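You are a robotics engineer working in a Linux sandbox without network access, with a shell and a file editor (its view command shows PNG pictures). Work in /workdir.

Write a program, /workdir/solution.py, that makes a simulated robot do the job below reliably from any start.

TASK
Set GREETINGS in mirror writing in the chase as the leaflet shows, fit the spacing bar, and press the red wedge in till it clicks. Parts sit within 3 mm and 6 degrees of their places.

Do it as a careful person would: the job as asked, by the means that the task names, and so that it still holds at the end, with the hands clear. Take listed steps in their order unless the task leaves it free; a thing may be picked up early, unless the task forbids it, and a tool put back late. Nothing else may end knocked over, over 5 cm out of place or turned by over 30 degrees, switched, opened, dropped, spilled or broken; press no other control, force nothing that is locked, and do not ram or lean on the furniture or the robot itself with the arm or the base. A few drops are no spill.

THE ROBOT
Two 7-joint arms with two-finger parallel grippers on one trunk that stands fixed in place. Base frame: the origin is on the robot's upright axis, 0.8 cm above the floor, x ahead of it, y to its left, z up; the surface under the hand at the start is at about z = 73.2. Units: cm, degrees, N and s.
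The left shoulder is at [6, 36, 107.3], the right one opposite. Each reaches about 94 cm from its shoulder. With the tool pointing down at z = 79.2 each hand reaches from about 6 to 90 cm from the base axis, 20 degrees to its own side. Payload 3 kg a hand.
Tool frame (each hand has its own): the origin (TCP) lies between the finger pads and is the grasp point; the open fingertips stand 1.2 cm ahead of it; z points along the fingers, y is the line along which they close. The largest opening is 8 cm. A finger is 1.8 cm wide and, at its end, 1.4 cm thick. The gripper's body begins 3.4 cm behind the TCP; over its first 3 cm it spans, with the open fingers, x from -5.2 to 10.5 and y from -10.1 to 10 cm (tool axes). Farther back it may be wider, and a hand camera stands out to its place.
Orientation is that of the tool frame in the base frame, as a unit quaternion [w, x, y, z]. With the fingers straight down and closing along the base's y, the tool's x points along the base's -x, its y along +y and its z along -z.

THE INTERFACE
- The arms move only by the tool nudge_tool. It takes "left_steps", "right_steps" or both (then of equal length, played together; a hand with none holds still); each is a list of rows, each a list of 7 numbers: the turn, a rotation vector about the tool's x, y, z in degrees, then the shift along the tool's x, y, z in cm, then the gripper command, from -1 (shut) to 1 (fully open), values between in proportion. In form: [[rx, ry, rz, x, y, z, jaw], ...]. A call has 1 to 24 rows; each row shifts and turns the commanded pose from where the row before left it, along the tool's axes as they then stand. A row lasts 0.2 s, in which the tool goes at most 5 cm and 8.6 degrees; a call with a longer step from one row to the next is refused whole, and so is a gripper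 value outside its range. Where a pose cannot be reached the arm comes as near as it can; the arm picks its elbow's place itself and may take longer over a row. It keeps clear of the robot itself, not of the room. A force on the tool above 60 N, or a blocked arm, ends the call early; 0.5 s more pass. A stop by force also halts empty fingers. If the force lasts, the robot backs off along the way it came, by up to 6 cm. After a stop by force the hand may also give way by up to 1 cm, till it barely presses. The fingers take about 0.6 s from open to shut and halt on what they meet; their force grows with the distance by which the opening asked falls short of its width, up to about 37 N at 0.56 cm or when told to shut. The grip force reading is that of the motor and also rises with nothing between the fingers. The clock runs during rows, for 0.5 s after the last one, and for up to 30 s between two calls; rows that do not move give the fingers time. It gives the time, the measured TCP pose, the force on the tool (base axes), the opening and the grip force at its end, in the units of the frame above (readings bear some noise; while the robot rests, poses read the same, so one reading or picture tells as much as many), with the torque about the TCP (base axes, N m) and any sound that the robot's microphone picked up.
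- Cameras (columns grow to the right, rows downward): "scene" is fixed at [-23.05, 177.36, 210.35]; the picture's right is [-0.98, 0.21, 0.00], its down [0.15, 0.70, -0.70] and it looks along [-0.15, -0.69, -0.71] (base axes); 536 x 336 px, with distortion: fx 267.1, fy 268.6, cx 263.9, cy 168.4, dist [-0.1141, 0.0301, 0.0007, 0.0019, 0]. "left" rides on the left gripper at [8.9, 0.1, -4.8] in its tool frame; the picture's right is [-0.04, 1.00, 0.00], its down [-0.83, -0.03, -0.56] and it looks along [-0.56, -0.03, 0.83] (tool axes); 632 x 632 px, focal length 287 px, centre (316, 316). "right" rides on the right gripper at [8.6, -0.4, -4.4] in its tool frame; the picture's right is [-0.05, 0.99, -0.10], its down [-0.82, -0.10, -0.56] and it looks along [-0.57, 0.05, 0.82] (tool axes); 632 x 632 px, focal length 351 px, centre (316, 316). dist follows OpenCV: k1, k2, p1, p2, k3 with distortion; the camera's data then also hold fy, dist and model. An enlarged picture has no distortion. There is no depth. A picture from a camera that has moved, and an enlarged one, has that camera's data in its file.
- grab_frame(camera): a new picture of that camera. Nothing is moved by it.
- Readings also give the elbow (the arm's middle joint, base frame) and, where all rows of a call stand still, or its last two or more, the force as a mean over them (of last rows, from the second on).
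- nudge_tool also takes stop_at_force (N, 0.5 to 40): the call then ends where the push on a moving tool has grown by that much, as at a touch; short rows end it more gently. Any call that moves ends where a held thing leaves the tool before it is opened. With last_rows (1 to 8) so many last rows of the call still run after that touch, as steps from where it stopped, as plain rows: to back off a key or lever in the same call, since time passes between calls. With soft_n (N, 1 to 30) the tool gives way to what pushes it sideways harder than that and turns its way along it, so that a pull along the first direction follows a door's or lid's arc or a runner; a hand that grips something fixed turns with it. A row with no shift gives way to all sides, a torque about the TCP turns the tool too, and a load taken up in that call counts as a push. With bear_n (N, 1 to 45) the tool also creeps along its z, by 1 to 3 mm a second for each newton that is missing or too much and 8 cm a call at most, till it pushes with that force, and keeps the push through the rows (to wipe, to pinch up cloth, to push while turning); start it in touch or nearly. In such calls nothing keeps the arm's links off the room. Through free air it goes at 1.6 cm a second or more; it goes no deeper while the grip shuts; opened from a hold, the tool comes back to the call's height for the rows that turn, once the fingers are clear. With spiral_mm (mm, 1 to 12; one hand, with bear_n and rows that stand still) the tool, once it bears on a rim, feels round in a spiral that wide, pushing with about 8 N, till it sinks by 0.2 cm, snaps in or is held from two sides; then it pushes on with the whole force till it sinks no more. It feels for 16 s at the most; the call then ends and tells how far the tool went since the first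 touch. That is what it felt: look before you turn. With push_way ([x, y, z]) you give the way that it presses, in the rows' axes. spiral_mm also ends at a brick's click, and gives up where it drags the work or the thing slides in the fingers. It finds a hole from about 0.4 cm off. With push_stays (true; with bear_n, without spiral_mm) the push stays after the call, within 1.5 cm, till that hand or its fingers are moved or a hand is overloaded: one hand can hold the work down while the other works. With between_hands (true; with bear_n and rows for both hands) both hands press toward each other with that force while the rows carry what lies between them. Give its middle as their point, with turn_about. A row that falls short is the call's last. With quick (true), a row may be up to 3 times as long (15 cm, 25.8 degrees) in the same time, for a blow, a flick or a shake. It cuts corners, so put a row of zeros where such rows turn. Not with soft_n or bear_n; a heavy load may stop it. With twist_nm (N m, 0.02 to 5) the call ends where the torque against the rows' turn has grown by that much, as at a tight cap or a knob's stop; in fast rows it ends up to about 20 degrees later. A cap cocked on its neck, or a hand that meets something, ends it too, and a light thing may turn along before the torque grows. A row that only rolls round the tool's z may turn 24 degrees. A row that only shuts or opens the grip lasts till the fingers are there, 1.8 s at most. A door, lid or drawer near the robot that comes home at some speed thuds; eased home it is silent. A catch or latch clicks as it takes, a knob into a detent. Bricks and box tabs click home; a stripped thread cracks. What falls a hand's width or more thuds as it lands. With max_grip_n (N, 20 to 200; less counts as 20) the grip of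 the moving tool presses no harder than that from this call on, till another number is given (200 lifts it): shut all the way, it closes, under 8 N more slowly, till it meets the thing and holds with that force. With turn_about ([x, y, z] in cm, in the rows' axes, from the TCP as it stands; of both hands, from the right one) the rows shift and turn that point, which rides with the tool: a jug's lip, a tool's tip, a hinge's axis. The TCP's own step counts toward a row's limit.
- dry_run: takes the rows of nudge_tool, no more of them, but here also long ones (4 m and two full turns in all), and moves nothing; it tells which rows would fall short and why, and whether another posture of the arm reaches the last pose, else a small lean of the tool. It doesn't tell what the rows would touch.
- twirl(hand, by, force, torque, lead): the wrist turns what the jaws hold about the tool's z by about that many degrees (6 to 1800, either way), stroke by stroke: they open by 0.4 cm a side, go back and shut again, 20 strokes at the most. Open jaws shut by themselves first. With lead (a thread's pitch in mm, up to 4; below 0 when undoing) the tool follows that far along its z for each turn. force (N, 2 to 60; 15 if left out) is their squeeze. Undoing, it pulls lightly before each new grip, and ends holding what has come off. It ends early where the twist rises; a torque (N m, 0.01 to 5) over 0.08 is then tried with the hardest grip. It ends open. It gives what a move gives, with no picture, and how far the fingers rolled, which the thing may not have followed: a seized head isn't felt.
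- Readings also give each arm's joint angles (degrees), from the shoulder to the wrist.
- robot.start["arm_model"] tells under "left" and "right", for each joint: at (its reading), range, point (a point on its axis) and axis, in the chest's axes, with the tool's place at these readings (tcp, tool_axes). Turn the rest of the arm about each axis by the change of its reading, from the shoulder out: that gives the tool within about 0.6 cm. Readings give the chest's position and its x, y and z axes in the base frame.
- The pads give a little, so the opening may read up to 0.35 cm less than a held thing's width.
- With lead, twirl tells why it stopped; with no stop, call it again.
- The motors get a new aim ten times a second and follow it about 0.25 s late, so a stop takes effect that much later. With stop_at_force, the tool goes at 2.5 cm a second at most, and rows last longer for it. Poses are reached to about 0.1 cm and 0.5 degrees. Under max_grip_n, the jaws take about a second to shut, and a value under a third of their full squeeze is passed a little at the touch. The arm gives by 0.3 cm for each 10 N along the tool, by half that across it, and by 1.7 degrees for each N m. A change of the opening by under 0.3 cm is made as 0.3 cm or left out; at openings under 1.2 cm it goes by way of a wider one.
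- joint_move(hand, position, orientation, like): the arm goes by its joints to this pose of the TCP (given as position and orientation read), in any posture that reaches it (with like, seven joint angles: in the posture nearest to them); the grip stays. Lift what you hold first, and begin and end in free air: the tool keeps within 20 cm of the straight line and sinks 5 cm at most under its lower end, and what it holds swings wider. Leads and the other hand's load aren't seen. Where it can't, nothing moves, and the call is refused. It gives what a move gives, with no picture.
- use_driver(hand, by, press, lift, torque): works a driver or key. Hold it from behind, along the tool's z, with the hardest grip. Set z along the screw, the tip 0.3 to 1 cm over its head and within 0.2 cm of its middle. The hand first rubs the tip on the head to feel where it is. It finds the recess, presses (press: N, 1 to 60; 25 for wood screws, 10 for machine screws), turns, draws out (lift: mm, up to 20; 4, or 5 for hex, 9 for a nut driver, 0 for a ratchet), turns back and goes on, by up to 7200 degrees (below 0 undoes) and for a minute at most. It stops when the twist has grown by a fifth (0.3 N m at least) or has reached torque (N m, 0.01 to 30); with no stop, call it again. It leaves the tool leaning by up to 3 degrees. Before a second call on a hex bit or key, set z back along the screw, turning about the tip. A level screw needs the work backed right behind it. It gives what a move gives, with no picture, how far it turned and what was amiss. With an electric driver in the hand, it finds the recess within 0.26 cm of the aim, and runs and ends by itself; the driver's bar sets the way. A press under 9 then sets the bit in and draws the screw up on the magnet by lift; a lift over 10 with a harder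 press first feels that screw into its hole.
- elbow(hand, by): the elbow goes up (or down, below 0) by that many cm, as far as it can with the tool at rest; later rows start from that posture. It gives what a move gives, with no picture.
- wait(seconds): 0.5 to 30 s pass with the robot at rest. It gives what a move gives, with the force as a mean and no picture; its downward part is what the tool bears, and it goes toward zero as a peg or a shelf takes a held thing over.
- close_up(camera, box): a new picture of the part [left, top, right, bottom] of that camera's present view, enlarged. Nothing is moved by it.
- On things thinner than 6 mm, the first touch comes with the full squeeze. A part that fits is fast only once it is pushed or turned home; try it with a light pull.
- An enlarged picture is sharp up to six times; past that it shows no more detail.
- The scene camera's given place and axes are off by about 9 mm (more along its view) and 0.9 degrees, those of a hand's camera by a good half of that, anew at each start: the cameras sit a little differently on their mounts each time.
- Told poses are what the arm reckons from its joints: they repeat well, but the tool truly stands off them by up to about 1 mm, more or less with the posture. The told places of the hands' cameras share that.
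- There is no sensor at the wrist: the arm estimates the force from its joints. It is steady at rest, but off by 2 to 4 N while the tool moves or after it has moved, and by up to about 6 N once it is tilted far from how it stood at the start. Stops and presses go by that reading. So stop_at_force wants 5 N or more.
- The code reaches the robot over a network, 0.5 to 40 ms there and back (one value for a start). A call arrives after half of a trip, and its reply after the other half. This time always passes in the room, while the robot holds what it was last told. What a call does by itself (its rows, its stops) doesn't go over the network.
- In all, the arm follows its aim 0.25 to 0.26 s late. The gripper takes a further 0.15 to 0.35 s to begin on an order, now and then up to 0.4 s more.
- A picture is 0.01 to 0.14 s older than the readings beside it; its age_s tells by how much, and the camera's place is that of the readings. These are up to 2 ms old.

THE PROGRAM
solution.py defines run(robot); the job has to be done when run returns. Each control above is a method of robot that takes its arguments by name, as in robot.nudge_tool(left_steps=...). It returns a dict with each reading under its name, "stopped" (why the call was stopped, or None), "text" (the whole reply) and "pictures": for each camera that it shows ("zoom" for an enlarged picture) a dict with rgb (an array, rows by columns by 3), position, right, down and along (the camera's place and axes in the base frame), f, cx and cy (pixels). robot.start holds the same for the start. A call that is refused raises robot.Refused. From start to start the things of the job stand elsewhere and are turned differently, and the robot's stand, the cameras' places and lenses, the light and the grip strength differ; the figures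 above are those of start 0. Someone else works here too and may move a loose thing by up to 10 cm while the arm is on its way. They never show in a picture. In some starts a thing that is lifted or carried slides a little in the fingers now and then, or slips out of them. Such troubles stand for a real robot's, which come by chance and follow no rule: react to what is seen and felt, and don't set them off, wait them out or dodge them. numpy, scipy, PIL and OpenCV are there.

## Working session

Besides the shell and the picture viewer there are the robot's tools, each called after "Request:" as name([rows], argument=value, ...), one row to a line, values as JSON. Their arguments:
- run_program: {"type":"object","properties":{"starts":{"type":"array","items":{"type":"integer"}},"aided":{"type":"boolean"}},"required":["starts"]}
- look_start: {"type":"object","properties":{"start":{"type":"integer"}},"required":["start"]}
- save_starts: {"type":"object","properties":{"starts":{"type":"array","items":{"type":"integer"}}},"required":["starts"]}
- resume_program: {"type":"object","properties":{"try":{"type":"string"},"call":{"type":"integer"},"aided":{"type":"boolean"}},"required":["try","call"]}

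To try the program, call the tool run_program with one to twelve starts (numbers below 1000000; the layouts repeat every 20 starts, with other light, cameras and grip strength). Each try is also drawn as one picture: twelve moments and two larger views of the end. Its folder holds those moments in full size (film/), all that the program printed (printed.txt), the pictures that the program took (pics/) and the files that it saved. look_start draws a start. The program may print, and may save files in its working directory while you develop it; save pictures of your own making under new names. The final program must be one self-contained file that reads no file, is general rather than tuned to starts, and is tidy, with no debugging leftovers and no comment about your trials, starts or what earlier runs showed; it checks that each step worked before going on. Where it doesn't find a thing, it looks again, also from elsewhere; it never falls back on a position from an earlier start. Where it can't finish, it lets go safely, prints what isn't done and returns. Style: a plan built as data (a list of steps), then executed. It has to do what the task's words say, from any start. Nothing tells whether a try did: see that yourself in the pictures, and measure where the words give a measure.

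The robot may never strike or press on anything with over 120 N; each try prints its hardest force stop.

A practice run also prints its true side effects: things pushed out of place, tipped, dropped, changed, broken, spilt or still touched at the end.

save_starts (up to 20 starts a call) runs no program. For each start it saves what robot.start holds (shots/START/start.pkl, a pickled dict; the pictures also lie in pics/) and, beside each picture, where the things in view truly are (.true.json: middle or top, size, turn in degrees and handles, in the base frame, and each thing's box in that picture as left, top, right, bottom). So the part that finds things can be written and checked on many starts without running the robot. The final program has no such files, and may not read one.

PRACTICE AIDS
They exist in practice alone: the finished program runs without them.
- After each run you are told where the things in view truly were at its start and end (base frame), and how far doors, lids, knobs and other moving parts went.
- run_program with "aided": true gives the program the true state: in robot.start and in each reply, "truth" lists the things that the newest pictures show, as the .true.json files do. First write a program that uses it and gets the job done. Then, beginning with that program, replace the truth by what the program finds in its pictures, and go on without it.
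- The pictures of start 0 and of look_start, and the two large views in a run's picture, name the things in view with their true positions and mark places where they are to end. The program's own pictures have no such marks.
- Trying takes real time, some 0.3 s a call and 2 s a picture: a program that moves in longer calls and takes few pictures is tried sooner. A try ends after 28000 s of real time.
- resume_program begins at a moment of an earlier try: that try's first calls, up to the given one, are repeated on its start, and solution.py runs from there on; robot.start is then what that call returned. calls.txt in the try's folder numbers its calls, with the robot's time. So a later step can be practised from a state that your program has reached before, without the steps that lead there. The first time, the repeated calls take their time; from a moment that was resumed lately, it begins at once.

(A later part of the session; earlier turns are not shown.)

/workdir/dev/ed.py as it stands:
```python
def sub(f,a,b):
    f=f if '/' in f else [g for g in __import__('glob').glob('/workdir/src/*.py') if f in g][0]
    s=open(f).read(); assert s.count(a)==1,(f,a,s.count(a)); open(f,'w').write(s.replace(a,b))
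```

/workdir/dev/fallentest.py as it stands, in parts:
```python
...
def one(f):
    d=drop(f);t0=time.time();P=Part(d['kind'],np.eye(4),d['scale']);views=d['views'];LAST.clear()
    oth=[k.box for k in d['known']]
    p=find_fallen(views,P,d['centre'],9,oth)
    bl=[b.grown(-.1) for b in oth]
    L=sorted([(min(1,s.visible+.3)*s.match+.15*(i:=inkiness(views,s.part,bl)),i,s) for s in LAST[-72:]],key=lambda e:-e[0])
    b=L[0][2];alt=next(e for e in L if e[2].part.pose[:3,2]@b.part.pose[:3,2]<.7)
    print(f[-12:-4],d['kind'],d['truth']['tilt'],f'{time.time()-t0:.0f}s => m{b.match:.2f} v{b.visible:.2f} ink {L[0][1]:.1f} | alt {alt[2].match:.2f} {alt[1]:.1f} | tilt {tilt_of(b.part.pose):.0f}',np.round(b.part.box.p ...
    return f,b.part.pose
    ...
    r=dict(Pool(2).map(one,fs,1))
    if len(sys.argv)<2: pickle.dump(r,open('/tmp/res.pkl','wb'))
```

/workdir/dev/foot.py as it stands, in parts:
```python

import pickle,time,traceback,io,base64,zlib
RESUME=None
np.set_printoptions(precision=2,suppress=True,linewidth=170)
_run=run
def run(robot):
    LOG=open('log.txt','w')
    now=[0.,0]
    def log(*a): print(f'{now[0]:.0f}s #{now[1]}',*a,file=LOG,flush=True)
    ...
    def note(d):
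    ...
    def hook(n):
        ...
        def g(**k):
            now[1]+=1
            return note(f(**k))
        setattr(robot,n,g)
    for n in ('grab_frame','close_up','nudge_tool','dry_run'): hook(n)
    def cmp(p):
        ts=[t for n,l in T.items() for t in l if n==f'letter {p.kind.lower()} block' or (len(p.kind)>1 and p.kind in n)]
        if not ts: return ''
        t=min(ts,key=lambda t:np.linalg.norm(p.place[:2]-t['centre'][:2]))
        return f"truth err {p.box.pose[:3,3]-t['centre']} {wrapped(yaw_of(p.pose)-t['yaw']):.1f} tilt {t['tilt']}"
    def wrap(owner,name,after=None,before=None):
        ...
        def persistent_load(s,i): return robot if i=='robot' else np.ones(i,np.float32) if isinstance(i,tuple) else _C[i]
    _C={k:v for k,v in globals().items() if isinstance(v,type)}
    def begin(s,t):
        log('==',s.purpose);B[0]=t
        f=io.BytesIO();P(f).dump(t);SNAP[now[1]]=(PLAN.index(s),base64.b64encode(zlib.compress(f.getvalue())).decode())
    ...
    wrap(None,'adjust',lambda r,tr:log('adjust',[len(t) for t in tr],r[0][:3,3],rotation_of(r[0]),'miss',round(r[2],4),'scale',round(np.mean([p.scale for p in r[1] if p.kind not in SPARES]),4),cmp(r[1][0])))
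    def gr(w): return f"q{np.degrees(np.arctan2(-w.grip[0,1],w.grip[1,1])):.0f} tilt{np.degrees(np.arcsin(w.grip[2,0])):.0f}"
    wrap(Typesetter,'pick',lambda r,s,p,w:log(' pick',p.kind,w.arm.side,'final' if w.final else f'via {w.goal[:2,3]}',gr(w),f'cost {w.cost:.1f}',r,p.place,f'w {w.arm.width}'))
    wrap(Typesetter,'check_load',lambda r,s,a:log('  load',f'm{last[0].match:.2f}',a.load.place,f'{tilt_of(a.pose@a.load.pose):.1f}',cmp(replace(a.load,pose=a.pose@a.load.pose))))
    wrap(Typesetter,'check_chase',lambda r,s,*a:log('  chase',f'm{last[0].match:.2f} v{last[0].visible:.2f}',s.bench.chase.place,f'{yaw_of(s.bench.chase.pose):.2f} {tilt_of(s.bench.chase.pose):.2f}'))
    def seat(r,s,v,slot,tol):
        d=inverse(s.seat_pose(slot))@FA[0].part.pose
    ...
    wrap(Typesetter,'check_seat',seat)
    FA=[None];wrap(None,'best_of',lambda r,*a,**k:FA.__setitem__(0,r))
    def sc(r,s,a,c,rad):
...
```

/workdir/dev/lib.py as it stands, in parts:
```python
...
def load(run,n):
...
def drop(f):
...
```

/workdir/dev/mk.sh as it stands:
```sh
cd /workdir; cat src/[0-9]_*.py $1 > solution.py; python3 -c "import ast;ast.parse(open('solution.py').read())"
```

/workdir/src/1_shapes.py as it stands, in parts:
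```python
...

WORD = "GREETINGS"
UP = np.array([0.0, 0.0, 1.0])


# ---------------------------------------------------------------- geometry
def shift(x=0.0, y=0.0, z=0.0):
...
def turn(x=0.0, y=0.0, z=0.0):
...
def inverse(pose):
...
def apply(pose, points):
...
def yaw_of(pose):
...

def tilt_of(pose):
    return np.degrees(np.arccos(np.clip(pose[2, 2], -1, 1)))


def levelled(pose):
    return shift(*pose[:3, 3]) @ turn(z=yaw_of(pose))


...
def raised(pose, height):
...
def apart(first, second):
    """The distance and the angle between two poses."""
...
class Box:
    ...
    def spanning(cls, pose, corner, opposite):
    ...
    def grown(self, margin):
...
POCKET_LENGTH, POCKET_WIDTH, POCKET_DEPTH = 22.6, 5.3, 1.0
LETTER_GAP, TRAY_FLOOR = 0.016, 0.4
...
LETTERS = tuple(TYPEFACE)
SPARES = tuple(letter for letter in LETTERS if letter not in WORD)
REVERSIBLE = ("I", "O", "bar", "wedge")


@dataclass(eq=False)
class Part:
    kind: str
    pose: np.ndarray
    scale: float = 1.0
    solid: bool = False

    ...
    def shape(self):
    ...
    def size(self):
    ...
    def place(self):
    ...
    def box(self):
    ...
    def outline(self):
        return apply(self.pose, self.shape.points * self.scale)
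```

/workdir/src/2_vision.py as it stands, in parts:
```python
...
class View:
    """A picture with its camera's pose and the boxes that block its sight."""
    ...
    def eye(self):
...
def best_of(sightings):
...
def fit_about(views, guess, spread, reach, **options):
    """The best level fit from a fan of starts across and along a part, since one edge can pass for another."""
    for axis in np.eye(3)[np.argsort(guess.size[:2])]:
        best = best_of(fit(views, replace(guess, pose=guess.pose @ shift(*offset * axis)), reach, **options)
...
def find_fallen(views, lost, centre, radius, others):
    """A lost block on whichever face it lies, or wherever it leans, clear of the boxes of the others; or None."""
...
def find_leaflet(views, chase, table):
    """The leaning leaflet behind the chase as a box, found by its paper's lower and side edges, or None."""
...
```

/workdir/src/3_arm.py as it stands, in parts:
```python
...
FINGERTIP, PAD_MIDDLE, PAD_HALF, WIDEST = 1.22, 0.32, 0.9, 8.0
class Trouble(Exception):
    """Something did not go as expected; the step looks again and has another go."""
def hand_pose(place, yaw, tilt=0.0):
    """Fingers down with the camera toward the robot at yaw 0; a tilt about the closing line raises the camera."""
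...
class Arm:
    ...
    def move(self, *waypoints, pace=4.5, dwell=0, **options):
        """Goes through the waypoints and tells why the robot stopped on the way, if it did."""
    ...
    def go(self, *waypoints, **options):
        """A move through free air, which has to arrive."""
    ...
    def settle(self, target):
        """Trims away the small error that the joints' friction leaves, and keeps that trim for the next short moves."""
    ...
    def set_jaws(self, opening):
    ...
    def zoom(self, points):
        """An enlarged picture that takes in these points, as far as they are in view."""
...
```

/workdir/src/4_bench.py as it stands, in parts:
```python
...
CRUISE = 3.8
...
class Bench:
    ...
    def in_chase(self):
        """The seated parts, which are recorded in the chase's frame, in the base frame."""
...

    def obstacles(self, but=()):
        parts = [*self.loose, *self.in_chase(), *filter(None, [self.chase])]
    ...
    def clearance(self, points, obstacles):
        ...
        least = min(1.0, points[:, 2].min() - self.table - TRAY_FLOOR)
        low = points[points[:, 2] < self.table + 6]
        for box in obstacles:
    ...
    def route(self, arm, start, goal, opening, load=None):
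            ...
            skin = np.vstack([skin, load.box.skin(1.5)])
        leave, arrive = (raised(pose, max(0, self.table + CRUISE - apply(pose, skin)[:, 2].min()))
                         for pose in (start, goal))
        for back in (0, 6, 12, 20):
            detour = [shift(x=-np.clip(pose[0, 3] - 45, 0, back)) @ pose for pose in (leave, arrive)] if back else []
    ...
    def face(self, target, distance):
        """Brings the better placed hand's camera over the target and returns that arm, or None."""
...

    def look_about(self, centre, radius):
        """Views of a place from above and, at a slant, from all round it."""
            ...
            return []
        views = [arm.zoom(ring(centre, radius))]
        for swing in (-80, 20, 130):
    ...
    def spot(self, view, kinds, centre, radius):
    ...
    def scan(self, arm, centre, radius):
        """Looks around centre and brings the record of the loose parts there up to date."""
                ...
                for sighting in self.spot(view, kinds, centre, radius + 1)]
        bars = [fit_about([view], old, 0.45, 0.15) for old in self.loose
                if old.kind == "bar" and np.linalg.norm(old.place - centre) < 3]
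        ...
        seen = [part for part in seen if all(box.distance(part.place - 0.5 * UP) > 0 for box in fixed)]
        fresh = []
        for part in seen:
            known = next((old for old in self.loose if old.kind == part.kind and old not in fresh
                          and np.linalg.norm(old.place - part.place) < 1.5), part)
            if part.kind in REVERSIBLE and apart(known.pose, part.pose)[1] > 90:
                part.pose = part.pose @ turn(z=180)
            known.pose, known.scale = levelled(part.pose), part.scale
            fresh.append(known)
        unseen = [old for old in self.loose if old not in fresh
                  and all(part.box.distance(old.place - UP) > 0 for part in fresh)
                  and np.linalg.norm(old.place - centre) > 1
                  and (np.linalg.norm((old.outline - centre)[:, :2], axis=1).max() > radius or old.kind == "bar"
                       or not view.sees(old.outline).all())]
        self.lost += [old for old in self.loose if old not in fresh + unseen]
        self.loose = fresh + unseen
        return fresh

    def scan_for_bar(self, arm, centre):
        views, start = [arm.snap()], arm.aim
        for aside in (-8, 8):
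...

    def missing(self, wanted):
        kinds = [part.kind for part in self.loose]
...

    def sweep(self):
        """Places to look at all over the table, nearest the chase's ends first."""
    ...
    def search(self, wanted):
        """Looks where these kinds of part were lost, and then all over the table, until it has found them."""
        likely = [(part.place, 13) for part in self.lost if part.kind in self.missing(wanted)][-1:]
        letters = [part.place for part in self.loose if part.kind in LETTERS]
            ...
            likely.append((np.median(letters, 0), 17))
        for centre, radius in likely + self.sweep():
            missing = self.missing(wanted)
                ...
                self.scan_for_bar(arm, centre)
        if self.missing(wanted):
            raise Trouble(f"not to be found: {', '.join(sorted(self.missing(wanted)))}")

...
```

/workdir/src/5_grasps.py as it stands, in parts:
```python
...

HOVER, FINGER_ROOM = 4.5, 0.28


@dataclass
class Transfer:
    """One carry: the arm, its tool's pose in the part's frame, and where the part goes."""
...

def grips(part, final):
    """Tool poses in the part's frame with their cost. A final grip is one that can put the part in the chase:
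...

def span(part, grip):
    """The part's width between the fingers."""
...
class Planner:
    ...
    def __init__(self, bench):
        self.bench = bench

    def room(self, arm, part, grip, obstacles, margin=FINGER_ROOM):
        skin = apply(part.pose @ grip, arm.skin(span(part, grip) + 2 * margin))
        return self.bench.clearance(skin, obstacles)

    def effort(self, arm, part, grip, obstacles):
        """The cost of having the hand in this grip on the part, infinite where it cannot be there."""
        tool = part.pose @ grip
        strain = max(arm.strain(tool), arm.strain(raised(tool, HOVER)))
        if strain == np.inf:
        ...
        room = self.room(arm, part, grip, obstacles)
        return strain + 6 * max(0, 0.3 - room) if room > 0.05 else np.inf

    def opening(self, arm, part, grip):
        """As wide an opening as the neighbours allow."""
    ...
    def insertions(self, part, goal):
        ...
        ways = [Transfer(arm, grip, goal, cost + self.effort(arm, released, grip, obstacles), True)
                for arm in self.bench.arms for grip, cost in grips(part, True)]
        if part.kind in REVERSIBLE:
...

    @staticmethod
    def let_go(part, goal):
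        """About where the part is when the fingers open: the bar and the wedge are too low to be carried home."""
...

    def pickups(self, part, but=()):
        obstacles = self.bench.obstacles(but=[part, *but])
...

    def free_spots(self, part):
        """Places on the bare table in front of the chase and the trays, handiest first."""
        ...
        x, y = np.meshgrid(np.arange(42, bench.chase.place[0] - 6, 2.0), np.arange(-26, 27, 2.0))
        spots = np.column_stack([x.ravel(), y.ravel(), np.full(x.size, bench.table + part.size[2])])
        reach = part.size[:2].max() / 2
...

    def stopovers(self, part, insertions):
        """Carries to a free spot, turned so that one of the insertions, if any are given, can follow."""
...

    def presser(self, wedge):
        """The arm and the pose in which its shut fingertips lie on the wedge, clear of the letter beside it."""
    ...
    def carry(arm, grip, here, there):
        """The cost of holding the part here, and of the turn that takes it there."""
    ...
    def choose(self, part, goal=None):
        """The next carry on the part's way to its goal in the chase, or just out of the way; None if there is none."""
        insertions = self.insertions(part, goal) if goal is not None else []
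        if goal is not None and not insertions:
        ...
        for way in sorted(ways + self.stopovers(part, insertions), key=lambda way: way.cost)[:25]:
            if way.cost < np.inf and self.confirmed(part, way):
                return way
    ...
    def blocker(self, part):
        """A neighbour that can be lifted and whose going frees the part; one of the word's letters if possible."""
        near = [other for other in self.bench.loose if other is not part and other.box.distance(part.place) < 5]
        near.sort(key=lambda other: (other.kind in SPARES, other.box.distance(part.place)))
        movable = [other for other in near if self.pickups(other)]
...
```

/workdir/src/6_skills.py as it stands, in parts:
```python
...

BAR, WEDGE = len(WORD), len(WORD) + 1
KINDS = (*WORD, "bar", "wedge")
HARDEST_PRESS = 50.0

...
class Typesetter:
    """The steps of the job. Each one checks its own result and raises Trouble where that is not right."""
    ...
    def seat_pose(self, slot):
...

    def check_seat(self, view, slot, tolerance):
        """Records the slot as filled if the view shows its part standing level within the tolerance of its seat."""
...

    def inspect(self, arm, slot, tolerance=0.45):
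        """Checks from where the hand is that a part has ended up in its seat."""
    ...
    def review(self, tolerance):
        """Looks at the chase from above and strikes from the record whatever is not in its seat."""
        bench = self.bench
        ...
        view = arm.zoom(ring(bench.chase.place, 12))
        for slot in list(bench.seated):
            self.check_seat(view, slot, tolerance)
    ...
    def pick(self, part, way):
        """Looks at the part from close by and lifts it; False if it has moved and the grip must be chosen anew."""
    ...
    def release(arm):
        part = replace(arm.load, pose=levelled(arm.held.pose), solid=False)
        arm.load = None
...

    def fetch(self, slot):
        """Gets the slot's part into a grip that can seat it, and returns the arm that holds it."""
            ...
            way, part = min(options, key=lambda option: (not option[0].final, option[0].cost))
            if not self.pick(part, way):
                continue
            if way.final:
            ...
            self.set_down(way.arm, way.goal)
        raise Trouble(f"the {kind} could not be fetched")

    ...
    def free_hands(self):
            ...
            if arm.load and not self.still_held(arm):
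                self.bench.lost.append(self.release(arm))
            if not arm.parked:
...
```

```bash
cd /workdir && python3 - <<'E'
exec(open('dev/ed.py').read())
def between(f,a,b,new):
    f=[g for g in __import__('glob').glob('/workdir/src/*.py') if f in g][0]
    s=open(f).read();i=s.index(a);j=s.index(b,i);open(f,'w').write(s[:i]+new+s[j:])
open('dev/ed.py','a').write('''def between(f,a,b,new):
    f=[g for g in __import__('glob').glob('/workdir/src/*.py') if f in g][0]
    s=open(f).read();i=s.index(a);j=s.index(b,i);open(f,'w').write(s[:i]+new+s[j:])
''')
# ---- shapes
sub('1_','''REVERSIBLE = ("I", "O", "bar", "wedge")
''','''REVERSIBLE = ("I", "O", "bar", "wedge")
FACES = (turn(), turn(x=90), turn(x=-90), turn(y=90), turn(y=-90), turn(x=180))
''')
sub('1_','''class Part:
    kind: str
''','''class Part:
    """A thing on the table. A solid one, which need not be upright, is told by all its edges instead of its top."""
    kind: str
''')
sub('1_','''        return apply(self.pose, self.shape.points * self.scale)
''','''        return apply(self.pose, self.shape.points * self.scale)

    @property
    def middle(self):
        return self.box.pose[:3, 3]

    @property
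    def upper_face(self):
        """The turn, in the part's own frame, that takes z to whichever face is uppermost."""
        return max(FACES, key=lambda face: self.pose[2] @ face[:, 2])

    @property
    def toppled(self):
        return self.upper_face is not FACES[0]

    @property
    def extent(self):
        """The size along the axes of the upper face."""
        return self.size @ abs(self.upper_face[:3, :3])

    @property
    def height(self):
        return abs(self.pose[2, :3]) @ self.size

    def settled(self):
        """The part once it lies flat on its lowest face."""
        foot = shift(z=-self.size[2] / 2) @ self.upper_face @ shift(z=-self.extent[2] / 2)
        flat = levelled(self.pose @ foot)
        flat[2, 3] = self.middle[2] - self.height / 2
        return replace(self, pose=flat @ inverse(foot), solid=self.toppled)
''')
# ---- vision
sub('2_','for axis in np.eye(3)[np.argsort(guess.size[:2])]:','for axis in guess.upper_face[:3, np.argsort(guess.extent[:2])].T:')
# ---- bench
between('4_','    def obstacles(','        low = points','''    def chase_boxes(self):
        """The chase's floor and its four walls."""
        (x, y, z), pose = self.chase.size * [0.5, 0.5, -1], self.chase.pose
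        length, width, depth = self.scale * np.array([POCKET_LENGTH, POCKET_WIDTH, POCKET_DEPTH])
        return [Box.spanning(pose, (-x, -y, -depth), (x, y, z)),
                *(Box.spanning(pose, (side * length / 2, -y, 0), (side * x, y, z)) for side in (-1, 1)),
                *(Box.spanning(pose, (-x, side * width / 2, 0), (x, side * y, z)) for side in (-1, 1))]

    def strays(self):
        """The loose parts that lie in or on the chase."""
        return [part for part in self.loose if self.chase.box.distance([*part.middle[:2], self.table + 1]) < 0.5]

    def obstacles(self, but=()):
        boxes = [part.box for part in (*self.loose, *self.in_chase()) if part not in but]
        return boxes + (self.chase_boxes() if self.chase else []) + [*filter(None, [self.leaflet])]

    def clearance(self, points, obstacles, ground=np.inf):
        """How near the points come to the ground, a tray's floor unless it is lower, or to an obstacle; up to 1 cm."""
        least = min(1.0, points[:, 2].min() - min(ground, self.table + TRAY_FLOOR))
''')
sub('4_','self.table + 6]','self.table + 7]')
sub('4_','''        leave, arrive = (raised(pose, max(0, self.table + CRUISE - apply(pose, skin)[:, 2].min()))
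                         for pose in (start, goal))
''','''        level = max([self.table + CRUISE, *(part.middle[2] + part.height / 2 + 0.6 for part in self.loose)])
        leave, arrive = (raised(pose, max(0, level - apply(pose, skin)[:, 2].min())) for pose in (start, goal))
''')
between('4_','    def look_about(','        views = [arm.zoom(ring','''    def look_about(self, arm, centre, radius):
        """Views of a place from where the hand is and, at a slant, from all round it."""
''')
between('4_','''        bars = [fit_about''','''        unseen = [old''','''        fresh = []
        for old in self.loose:
            if (old.solid or old.kind == "bar") and np.linalg.norm(old.place - centre) < 3:
                boxes = [box.grown(-0.1) for box in self.obstacles(but=[old])]
                sighting = fit_about([view], old, 0.45, 0.15, blockers=boxes)
                if sighting.sure:
                    old.pose = sighting.part.pose
                    fresh.append(old)
        taken = [part.box for part in self.in_chase() + fresh] + [*filter(None, [self.leaflet])]
        for part in seen:
            if any(box.distance(part.place - 0.5 * UP) < 0 for box in taken):
                continue
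            known = next((old for old in self.loose if old.kind == part.kind and old not in fresh
                          and np.linalg.norm(old.place - part.place) < 1.5), part)
            if part.kind in REVERSIBLE and apart(known.pose, part.pose)[1] > 90:
                part.pose = part.pose @ turn(z=180)
            known.pose, known.scale, known.solid = levelled(part.pose), part.scale, False
            fresh.append(known)
''')
sub('4_','''or old.kind == "bar"
                       or not view''','''or old.kind == "bar"
                       or old.solid or not view''')
sub('4_','part.box.distance(old.place - UP) > 0','part.box.distance(old.middle) > 0')
between('4_','    def missing(','    def sweep(','''    def lose(self, part):
        """Notes a part that may now lie anyhow near where it was."""
        self.loose = [other for other in self.loose if other is not part]
        self.lost.append(replace(part, solid=True))

    def look_for(self, lost):
        """Looks round where a part was lost: for it upright and, if it may have fallen, lying in any other way."""
        centre, known = np.array([*lost.place[:2], self.table + 2]), list(self.loose)
        arm = self.face(centre, 27 if lost.kind == "bar" else 21)
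        if not arm:
            return
        self.scan(arm, centre, 13)
        if lost.kind == "bar":
            self.scan_for_bar(arm, centre)
        elif lost.solid or self.missing([lost.kind] * KINDS.count(lost.kind)):
            doubtful = [part for part in self.loose if part.kind == lost.kind and part not in known]
            part = find_fallen(self.look_about(arm, centre, 12), lost, centre, 10, self.obstacles(but=doubtful))
            if part:
                self.loose = [other for other in self.loose if other not in doubtful] + [part]

    def missing(self, wanted):
        kinds = [part.kind for part in (*self.loose, *self.seated.values())]
        return {kind for kind in wanted if kinds.count(kind) < wanted.count(kind)}

''')
between('4_','        likely = [(part.place, 13)','        for centre, radius in likely +','''        for lost in self.lost[::-1]:
            if lost.kind in self.missing(wanted):
                self.look_for(lost)
        letters = [part.place for part in self.loose if part.kind in LETTERS]
        likely = [(np.median(letters, 0), 17)] if letters and self.missing(wanted) & set(LETTERS) else []
''')
sub('4_','''        if self.missing(wanted):
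            raise Trouble(f"not to''','''        self.lost = [lost for lost in self.lost if lost.kind in self.missing(KINDS + SPARES)]
        if self.missing(wanted):
            raise Trouble(f"not to''')
sub('4_','self.missing([lost.kind] * KINDS.count(lost.kind))','lost.kind in self.missing(KINDS + SPARES)')
sub('6_','''BAR, WEDGE = len(WORD), len(WORD) + 1
KINDS = (*WORD, "bar", "wedge")
''','')
sub('1_','''WORD = "GREETINGS"
''','''WORD = "GREETINGS"
KINDS = (*WORD, "bar", "wedge")
BAR, WEDGE = KINDS.index("bar"), KINDS.index("wedge")
''')
# ---- grasps
between('5_','def grips(','def span(','''def grip_on(part, quarter, offset, tilt, depth):
    """The tool's pose in the part's frame, with the pads' lowest corner at this depth under the upper face."""
    rise = PAD_HALF * (np.cos(np.radians(tilt)) + np.sin(np.radians(abs(tilt))))
    return (shift(z=-part.size[2] / 2) @ part.upper_face @ turn(z=quarter)
            @ hand_pose((-offset, 0, part.extent[2] / 2 + rise - depth), 0, tilt) @ shift(z=-PAD_MIDDLE))


def final_grips(part):
    """Grips that can put the part in the chase, with their cost. They take the part's front and back, high up and
    away from its neighbour, so that the fingers stay clear."""
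    if part.kind == "bar":
        stances = itertools.product((0, 180), (0, 2.5, 5.0))
    else:
        overhang = np.clip(PAD_HALF + 0.2 - part.size[0] / 2, 0, 0.35)
        stances = [(0, overhang), (180, -overhang)]
    depth = part.size[2] - POCKET_DEPTH * part.scale - 0.3 if part.kind in LETTERS else 0.75
    for (quarter, offset), tilt in itertools.product(stances, TILTS):
        yield grip_on(part, quarter, offset, tilt, depth), abs(tilt) / 4 + abs(offset) / 2


def plain_grips(part, depth):
    """Grips that merely lift the part as it lies, with their cost."""
    if part.kind == "bar":
        stances = itertools.product((0, 180), (0, 0.11, 0.22))
    else:
        stances = itertools.product((0, 90, 180, 270), (0, -0.12, 0.12, -0.24, 0.24))
    for (quarter, share), tilt in itertools.product(stances, (*TILTS, 24, 30, 36)):
        offset = share * part.extent[quarter // 90 % 2]
        yield grip_on(part, quarter, offset, tilt, depth + abs(tilt) / 110), abs(tilt) / 15 + abs(offset) / 2


def tipping_grips(part):
    """Slanting grips from which the hand can tip a toppled part toward upright, each with the part's attitude when
    it is let go: far enough over to fall the rest of the quarter turn."""
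    for quarter in () if part.kind == "bar" else (0, 90, 180, 270):
        side = part.upper_face @ turn(z=quarter)
        if side[2, 0] > 0.5 or side[2, 2] < -0.5:
            offset = 0.6 - part.extent[quarter // 90 % 2] / 2
            depth = min(part.extent[2] - 0.22, part.extent[2] / 2 + 0.8)
            yield grip_on(part, quarter, offset, 46, depth), turn(y=-73) @ inverse(side)


''')
sub('5_','''HOVER, FINGER_ROOM = 4.5, 0.28
''','''HOVER, FINGER_ROOM = 4.5, 0.28
TILTS = (0, -6, 6, -12, 12, -17, 18)
''')
sub('5_','''        self.bench = bench

''','''        self.bench = bench
        self.balked = []

''')
sub('5_','return self.bench.clearance(skin, obstacles)','return self.bench.clearance(skin, obstacles, part.middle[2] - part.height / 2)')
sub('5_','''        return strain + 6 * max(0, 0.3 - room) if room > 0.05 else np.inf
''','''        failures = sum(np.less(apart(tool, tried), (1.5, 20)).all() for tried in self.balked)
        return strain + 6 * max(0, 0.3 - room) + 2 * failures if room > 0.05 else np.inf
''')
sub('5_','grips(part, True)]','final_grips(part)]')
between('5_','    def pickups(','    def free_spots(','''    def tippings(self, part):
        obstacles = self.bench.obstacles(but=[part])
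        ways = [Transfer(arm, grip, rest.pose, cost + self.effort(arm, rest, grip, obstacles), False)
                for grip, attitude in tipping_grips(part) for rest, cost in self.rests(part, attitude)
                for arm in self.bench.arms]
        return [way for way in ways if way.cost < np.inf]

    def pickups(self, part, but=()):
        """The ways to lift the part, with as deep a grip as its surroundings allow."""
        obstacles = self.bench.obstacles(but=[part, *but])
        for depth in (1.3, 0.95, 0.6):
            ways = [Transfer(arm, grip, None, cost + self.effort(arm, part, grip, obstacles), False)
                    for grip, cost in plain_grips(part, depth) for arm in self.bench.arms]
            ways = sorted((way for way in ways if way.cost < np.inf), key=lambda way: way.cost)
            if ways and ways[0].cost < 2:
                break
        return ways

''')
sub('5_','np.full(x.size, bench.table + part.size[2])]','np.full(x.size, bench.table + 2)]')
between('5_','    def stopovers(','    def presser(','''    def rests(self, part, attitude):
        """The part in this attitude on each free spot and facing every way, with the cost of the spot."""
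        height = self.bench.table + replace(part, pose=attitude).height / 2
        return [(replace(part, pose=shift(x, y, height) @ turn(z=yaw) @ attitude @ shift(z=part.size[2] / 2)), rank / 3)
                for rank, (x, y, _) in enumerate(self.free_spots(part)) for yaw in range(0, 360, 15)]

    def stopovers(self, part, sequels):
        """Carries to a free spot, turned so that one of the sequels, if any are given, can follow."""
        pickups = self.pickups(part)
        obstacles = self.bench.obstacles(but=[part])
        sequels = sorted(sequels, key=lambda way: way.cost)[:4]
        ways = []
        for rest, cost in self.rests(part, inverse(part.upper_face)):
            cost += min((way.cost + self.carry(way.arm, way.grip, rest.pose, way.goal) for way in sequels
                         if way.final or self.room(way.arm, rest, way.grip, obstacles) > 0.15), default=np.inf
                        ) if sequels else 0
            if cost < np.inf:
                ways += [replace(way, goal=rest.pose, cost=3 + cost + way.cost
                                 + self.carry(way.arm, way.grip, rest.pose, part.pose)) for way in pickups[:12]]
        ways = sorted((way for way in ways if way.cost < np.inf), key=lambda way: way.cost)[:40]
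        return [way for way in ways if self.effort(way.arm, replace(part, pose=way.goal), way.grip, obstacles) < np.inf]

    def resting_place(self, arm):
        """The handiest free spot for what the arm holds: flat if the grip allows it, or else as it is held."""
        part, grip, obstacles = arm.held, inverse(arm.load.pose), self.bench.obstacles()
        for attitude in (inverse(part.upper_face), shift(*-part.place) @ part.pose):
            rests = [rest for rest, _ in self.rests(part, attitude)]
            costs = [self.effort(arm, rest, grip, obstacles) + self.carry(arm, grip, rest.pose, part.pose)
                     + apart(rest.pose, part.pose)[0] / 20 for rest in rests]
            if min(costs, default=np.inf) < np.inf:
                return rests[np.argmin(costs)].pose
        raise Trouble(f"there is no free spot for the {part.kind}")

''')
between('5_','''        insertions = self.insertions(part, goal) if''','''            if way.cost < np.inf and self.confirmed''','''        sequels = []
        if goal is not None:
            sequels = self.tippings(part) if part.toppled else self.insertions(part, goal)
            if not sequels:
                raise Trouble(f"neither arm can bring the {part.kind} to its place")
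        obstacles = self.bench.obstacles(but=[part])
        ways = [replace(way, cost=way.cost + self.effort(way.arm, part, way.grip, obstacles)
                        + self.carry(way.arm, way.grip, part.pose, way.goal)) for way in sequels]
        for way in sorted(ways + self.stopovers(part, sequels), key=lambda way: way.cost)[:25]:
''')
sub('5_','other.box.distance(part.place) < 5]','other.box.distance(part.middle) < 5]')
sub('5_','(other.kind in SPARES, other.box.distance(part.place))','(other.kind in SPARES, other.box.distance(part.middle))')
# ---- skills
between('6_','    def check_seat(','    def inspect(','''    def seen_seated(self, view, slot, tolerance, least_match):
        """The slot's part if the view shows it standing level within the tolerance of its seat, or else None."""
        bench = self.bench
        ideal = Part(KINDS[slot], self.seat_pose(slot), bench.scale)
        boxes = [other.box.grown(-0.1) for other in (bench.chase, *bench.in_chase())]
        sighting = best_of(fit_about([view], replace(ideal, solid=solid), 0.3, 0.1, blockers=boxes)
                           for solid in (True, False))
        distance, angle = apart(ideal.pose, sighting.part.pose)
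        legible = ideal.kind in LETTERS and sighting.match > 0.82
        present = legible or sighting.match > least_match and sighting.contrast > 0.2
        return sighting.part if present and distance < tolerance and angle < 6 else None

    def check_seat(self, view, slot, tolerance):
        """Records the slot as filled if its part sits in it and the slots before it are filled, or else as empty."""
        bench = self.bench
        expected = bench.seated.pop(slot, None)
        in_turn = all(earlier in bench.seated for earlier in range(slot))
        part = in_turn and self.seen_seated(view, slot, tolerance, 0.6 if expected else 0.8)
        if part:
            bench.seated[slot] = replace(part, pose=inverse(bench.chase.pose) @ part.pose)
            bench.loose = [other for other in bench.loose if part.box.distance(other.middle) > 0]
        elif expected:
            bench.lose(replace(expected, pose=self.seat_pose(slot)))

''')
sub('6_','''        """Looks at the chase from above and strikes from the record whatever is not in its seat."""''','''        """Looks at the chase from above to see how far it is filled."""''')
sub('6_','for slot in list(bench.seated):','for slot in range(len(KINDS)):')
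between('6_','''        tool = part.pose @ grip
        arm.opening''','''    @staticmethod
    def release''','''        tool, outward = part.pose @ grip, (part.pose @ part.upper_face)[:3, 2]
        arm.opening = self.planner.opening(arm, part, grip)
        arm.go(shift(*2 * outward) @ tool, pace=1.5, dwell=1)
        arm.settle(shift(*2 * outward) @ tool)
        arrived = not arm.move(tool, pace=0.5, stop_at_force=7) and arm.pose[2, 3] < tool[2, 3] + 0.2
        if arrived:
            arm.set_jaws(0)
        if not arrived or abs(arm.width - span(part, grip) + 0.1) > 0.35:
            bench.lose(part)
            self.planner.balked.append(tool)
            arm.set_jaws(max(arm.width, span(part, grip)) + 2 * FINGER_ROOM * arrived)
            raise Trouble(f"the fingers did not get hold of the {part.kind}")
        bench.loose.remove(part)
        held = replace(part, pose=inverse(arm.pose) @ part.pose, solid=True)
        arm.load = replace(held, pose=shift(y=-held.middle[1]) @ held.pose)
        arm.go(raised(tool, 1.0), pace=0.6)
        return True

''')
sub('6_','''replace(arm.load, pose=levelled(arm.held.pose), solid=False)''','arm.held.settled()')
between('6_','    def fetch(','''            if not self.pick(part, way):
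                continue''','''    def next_carry(self, slot):
        """What to carry next and how: whatever lies loose on the chase, the slot's part, or one that hems it in."""
        planner, strays, kind = self.planner, self.bench.strays(), KINDS[slot]
        choices = strays or [part for part in self.bench.loose if part.kind == kind]
        goal = self.seat_pose(slot) if len(strays) < 2 and choices[0].kind == kind else None
        options = [(way, part) for part in choices if (way := planner.choose(part, goal))]
        if not options:
            blockers = filter(None, map(planner.blocker, choices))
            options = [(way, part) for part in blockers if (way := planner.choose(part))]
        if not options:
            raise Trouble(f"neither hand can get a grip on the {choices[0].kind}")
        return min(options, key=lambda option: (not option[0].final, option[0].cost))

    def fetch(self, slot):
        """Gets the slot's part into a grip that can seat it, and returns the arm that holds it."""
        for _ in range(14):
            self.bench.search(KINDS)
            way, part = self.next_carry(slot)
''')
sub('6_','raise Trouble(f"the {kind} could not be fetched")','raise Trouble(f"the {KINDS[slot]} could not be fetched")')
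sub('6_','self.bench.lost.append(self.release(arm))','self.bench.lose(self.release(arm))')
E
cat dev/plantest.py | head -40
```

```text
exec(open('/workdir/dev/lib.py').read())
sys.path.insert(0,'dev');from summ2 import things
class R:
    Refused=KeyError
    def dry_run(s,**k):
        assert len(list(k.values())[0])<=24
        return {'text':''}
def setup(n):
    r=R();r.start=pickle.load(open(f'/workdir/shots/{n}/start.pkl','rb'))
    ts=Typesetter(r);b=ts.bench
    TT=things(n);names={t['name'] for t in TT};TT+=[t for t in things(n+20) if t['name'] not in names]
    for t in TT:
        k=t['name'][7].upper() if 'letter' in t['name'] else t['name'].split()[-1]
        if k not in SHAPES: continue
        p=Part(k,shift(*t['centre'][:2],t['foot_top_z'][1])@turn(z=t['yaw']),max(t['size'])/max(SHAPES[k].size))
        if k=='chase': b.chase=p;b.scale=p.scale;b.table=t['foot_top_z'][0]
        else:
            if k not in SPARES: p.scale=b.scale
            b.loose.append(p)
    b.on_trays=[p.box for p in b.loose]
    b.leaflet=find_leaflet([View(r.start['pictures'][a.side],np.eye(4),a.blockers()) for a in b.arms],b.chase,b.table)
    return ts
def gr(w): return f"{w.arm.side[0]}{np.degrees(np.arcsin(w.grip[2,0])):.0f}".replace('-0','0')
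if __name__=='__main__':
  for n in map(int,sys.argv[1:]) if sys.argv[1:] else range(20):
    ts=setup(n);b=ts.bench;pl=ts.planner;o=[];t0=time.time()
    for i,k in enumerate([*WORD,'bar','wedge']):
        seat=seat_of(k,i);s=k+':'
        for _ in range(5):
            ch=[p for p in b.loose if p.kind==k]
            try: op=[(w,p) for p in ch if (w:=pl.choose(p,ts.seat_pose(seat)))]
            except Trouble: s+='NOINS';p=ch[0];b.loose.remove(p);break
            if not op: op=[(w,p) for p in filter(None,map(pl.blocker,ch)) if (w:=pl.choose(p))]
            if not op: s+='FAIL%d'%len(pl.pickups(ch[0]));p=ch[0];b.loose.remove(p);break
            w,p=min(op,key=lambda o:(not o[0].final,o[0].cost))
            s+=('' if p.kind==k else f'[{p.kind}]')+gr(w)
            if w.final: b.loose.remove(p);break
            p.pose=w.goal;s+='>';spot=w.goal[:2,3]
        b.seated.append(Part(k,shift(*seat*b.scale),b.scale));o.append(s)
    print(n,b.leaflet is not None,' '.join(o),spot,round(time.time()-t0))
```

```bash
cd /workdir && python3 - <<'E'
exec(open('dev/ed.py').read())
F='/workdir/dev/foot.py'
sub(F,"RESUME=None\n","RESUME=None\nDROP=0\nDROPKINDS=KINDS\nMAXDROPS=5\n")
sub(F,'''            now[1]+=1
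            return note(f(**k))
''','''            now[1]+=1
            if n=='nudge_tool' and DROP and len(k)==1 and B[0]:
                (key,rows),=k.items();arm=next(a for a in B[0].bench.arms if key.startswith(a.side))
                if arm.load and arm.load.kind in DROPKINDS and len(rows)>6 and len(DR)<MAXDROPS and RNG.random()<DROP and DR.count(STEP[0])<1:
                    DR.append(STEP[0]);i=RNG.integers(1,len(rows)-1);rows=(rows+[[0.]*7]*4)[:i+3]
                    rows=rows[:i]+[r[:6]+[(arm.width+.9)/4-1] for r in rows[i:]]+[[0.]*6+[(arm.width+.9)/4-1]]*2+[[0.]*6+[-1.]]*4
                    d=dict(note(f(**{key:rows})));d['stopped']='the held thing left the tool';log('DROP row',i);return d
            return note(f(**k))
''')
sub(F,"    T={}\n","    T={};DR=[];STEP=[0];RNG=np.random.default_rng(int(robot.start['pictures']['left']['rgb'].sum()))\n")
sub(F,"log('==',s.purpose);B[0]=t","log('==',s.purpose);B[0]=t;STEP[0]=s")
sub(F,"t=min(ts,key=lambda t:np.linalg.norm(p.place[:2]-t['centre'][:2]))","t=min(ts,key=lambda t:np.linalg.norm(p.middle[:2]-t['centre'][:2]))")
sub(F,'''    def gr(w): return f"q{np.degrees(np.arctan2(-w.grip[0,1],w.grip[1,1])):.0f} tilt{np.degrees(np.arcsin(w.grip[2,0])):.0f}"''','''    def gr(w,p):
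        g=inverse(p.upper_face)@w.grip
        return f"q{np.degrees(np.arctan2(-g[0,1],g[1,1])):.0f} tilt{np.degrees(np.arcsin(g[2,0])):.0f} lie{tilt_of(p.pose):.0f}>{tilt_of(w.goal):.0f}"''')
sub(F,"gr(w),f'cost","gr(w,p),f'cost")
s=open(F).read();i=s.index("    def seat(r,s,v");j=s.index("    FA=[None]")
s=s[:i]+'''    def seat(r,s,v,slot,tol,least):
        d=inverse(s.seat_pose(slot))@FA[0].part.pose
        log(' SEAT' if least<.7 else ' next',KINDS[slot],tol,d[:2,3],f'{yaw_of(d):.1f} m{FA[0].match:.2f} v{FA[0].visible:.2f} c{FA[0].contrast:.2f}',('' if r else 'OFF') if least<.7 else 'ACCEPTED' if r else '')
    wrap(Typesetter,'seen_seated',seat)
    NF=[0]
    def fallen(r,views,lost,centre,radius,others):
        log('  FALLEN',lost.kind,len(views),r and f'{r.middle-[0,0,B[0].bench.table]} lie {tilt_of(r.pose):.0f} moved {np.linalg.norm((r.middle-centre)[:2]):.1f}',cmp(r or lost))
        pickle.dump(dict(kind=lost.kind,scale=lost.scale,centre=centre,T=dict(T),others=[(x.pose,x.half) for x in others],views=[(v.pose,v.focal,v.centre,(v.image-6).astype(np.uint8),[(x.pose,x.half) for x in v.blockers]) for v in views]),open(f'fall{now[1]}.pkl','wb'))
    wrap(None,'find_fallen',fallen)
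    wrap(Bench,'look_for',before=lambda s,l:log('  LOOKFOR',l.kind,l.solid,l.place))
'''+s[j:]
s=s.replace("\nimport pickle,time","\ndef tilt_of(pose): return np.degrees(np.arccos(np.clip(pose[2, 2], -1, 1)))\nimport pickle,time")
open(F,'w').write(s)
between('1_','def tilt_of(','def levelled(','')
open('dev/lib.py','a').write("def tilt_of(pose): return np.degrees(np.arccos(np.clip(pose[2, 2], -1, 1)))\n")
E
cat > dev/plantest2.py <<'E'
exec(open('/workdir/dev/lib.py').read())
class Rb:
    Refused=KeyError
    def dry_run(s,**k): return {'text':''}
res=pickle.load(open('/tmp/res.pkl','rb'))
def gr(w,p):
    g=inverse(p.upper_face)@w.grip
    return f"{w.arm.side[0]}{np.degrees(np.arcsin(g[2,0])):.0f}({w.cost:.1f})>{tilt_of(w.goal):.0f}"
def one(f):
    d=drop(f);r=Rb();r.start=pickle.load(open(f'/workdir/shots/{int(f[-12:-10])%20}/start.pkl','rb'))
    ts=Typesetter(r);b=ts.bench;b.chase=d['chase'];b.scale=d['scale'];b.table=d['table'];b.make_way=lambda a:0
    b.loose=d['known'];st=b.strays();b.loose=[p for p in b.loose if p not in st];b.on_trays=[p.box for p in b.loose]
    b.seated={i:replace(p,pose=inverse(b.chase.pose)@p.pose) for i,p in enumerate(st)}
    b.leaflet=find_leaflet([View(r.start['pictures'][a.side],np.eye(4),a.blockers()) for a in b.arms],b.chase,b.table)
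    for p in b.loose:
        if p.kind==d['kind']: p.kind='O' if p.kind=='G' else 'S'
    P=Part(d['kind'],res[f],d['scale'],True);b.loose.append(P);o=[f'{tilt_of(P.pose):.0f}'];t0=time.time()
    slot=len(KINDS)-1-KINDS[::-1].index(P.kind)
    if slot in b.seated: return
    for _ in range(8):
        try: w,p=ts.next_carry(slot)
        except Trouble as e: o.append(str(e));break
        o.append((p.kind if p.kind!=P.kind else '')+gr(w,p))
        if w.final: break
        b.loose.remove(p);b.loose.append(replace(p,pose=w.goal).settled())
    print(f[-12:-4],P.kind,' '.join(o),f'{time.time()-t0:.0f}s',flush=True)
from multiprocessing import Pool
Pool(2).map(one,[f for f in res if len(sys.argv)<2 or any(a in f for a in sys.argv[1:])],1)
E
OMP_NUM_THREADS=1 OPENBLAS_NUM_THREADS=1 python3 dev/plantest2.py
```

```text
56/drop1 I 2 r-0(1.4)>0 1s
56/drop0 wedge 89 l46(1.2)>17 l-0(0.3)>0 4s
56/drop3 T 0 r-0(0.7)>0 1s
56/drop2 N 90 l-0(4.5)>90 r46(0.3)>17 r-0(1.0)>0 6s
57/drop0 I 89 r46(1.2)>17 r-0(0.5)>0 4s
56/drop4 S 179 r46(0.0)>107 r46(0.0)>17 r-0(0.6)>0 7s
57/drop1 wedge 90 l46(1.3)>17 l-0(0.3)>0 4s
57/drop2 E 180 l46(2.1)>107 l-0(3.5)>90 r46(0.6)>17 r-0(0.1)>0 10s
57/drop3 T 91 l-0(3.4)>90 r46(0.2)>17 l-0(0.1)>0 5s
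57/drop4 N 91 r-0(4.0)>90 r46(0.2)>17 r-0(4.0)>0 r-0(0.3)>0 6s
57/drop5 R 90 l46(0.2)>17 r-0(0.1)>0 3s
58/drop0 I 0 r-0(0.6)>0 1s
58/drop1 wedge 90 r46(1.8)>17 l-0(0.6)>0 3s
58/drop2 T 0 r-0(1.2)>0 1s
58/drop3 E 0 r-0(0.3)>0 1s
58/drop5 S 90 r-0(3.8)>90 r46(0.3)>17 r-0(0.4)>0 4s
58/drop4 N 173 l-0(3.1)>180 r46(0.0)>107 r46(0.0)>17 r-0(0.4)>0 8s
59/drop0 I 19 r-0(1.0)>0 1s
59/drop1 wedge 89 r46(0.9)>17 r-0(0.5)>0 3s
59/drop2 N 0 r-0(0.1)>0 1s
59/drop4 T 90 l46(0.8)>17 r-0(0.6)>0 2s
59/drop3 E 89 l-0(3.3)>90 l46(0.4)>17 r-0(0.6)>0 4s
60/drop0 I 48 l46(0.4)>17 r-0(0.7)>0 3s
59/drop5 G 180 l46(0.0)>107 r-0(3.5)>90 l46(0.0)>17 r-0(0.9)>0 7s
60/drop1 wedge 89 r-0(3.9)>90 l46(0.5)>17 r-0(0.3)>0 5s
60/drop2 N 90 l46(0.3)>17 l-0(0.2)>0 3s
60/drop4 E 180 r46(0.0)>107 r46(0.5)>17 r-0(1.8)>0 6s
60/drop3 G 91 Ol-0(3.0)>0 l-0(3.3)>90 r46(0.1)>17 r-0(1.7)>0 8s
61/drop0 wedge 0 r-0(1.7)>0 1s
61/drop1 I 105 r12(4.6)>90 l46(0.5)>17 r-0(0.6)>0 7s
61/drop2 N 90 l-0(3.4)>90 r46(0.0)>17 r-0(0.4)>0 5s
61/drop4 E 23 r-0(0.6)>0 1s
61/drop3 S 90 l-0(3.6)>90 r46(0.5)>17 r-0(0.1)>0 5s
```

```bash
cd /workdir && cat > dev/mkdrop.sh <<'E'
sh dev/mk.sh dev/foot.py
sed -i "s/^DROP=0$/DROP=$1/; s/^DROPKINDS=KINDS/DROPKINDS=$2/; s/^MAXDROPS=5/MAXDROPS=${3:-6}/" solution.py
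E
sh dev/mkdrop.sh 0.4 'LETTERS+("wedge",)' 8
cat > dev/rep2.py <<'E'
import sys,glob
for d in sorted(glob.glob(f'/workdir/runs/{int(sys.argv[1]):03d}_*'),key=lambda d:int(d.split('start')[1])):
    if len(sys.argv)>2 and d.split('start')[1] not in sys.argv[2:]: continue
    L=open(d+'/log.txt').read().split('\n')
    print('--',d.split('/')[-1],L[-2][:22],open(d+'/printed.txt').read().strip().split('\n')[-1][:40])
    n=0
    for l in L:
        if ('TROUBLE' in l and 'slipped' not in l) or 'FALLEN' in l or 'OFF' in l or 'ACCEPTED' in l or 'LOOKFOR' in l and 'False' in l:
            n+=1
            if n<16: print('  ',l[:140].replace('truth ',''))
E
```

```text
(no output)
```

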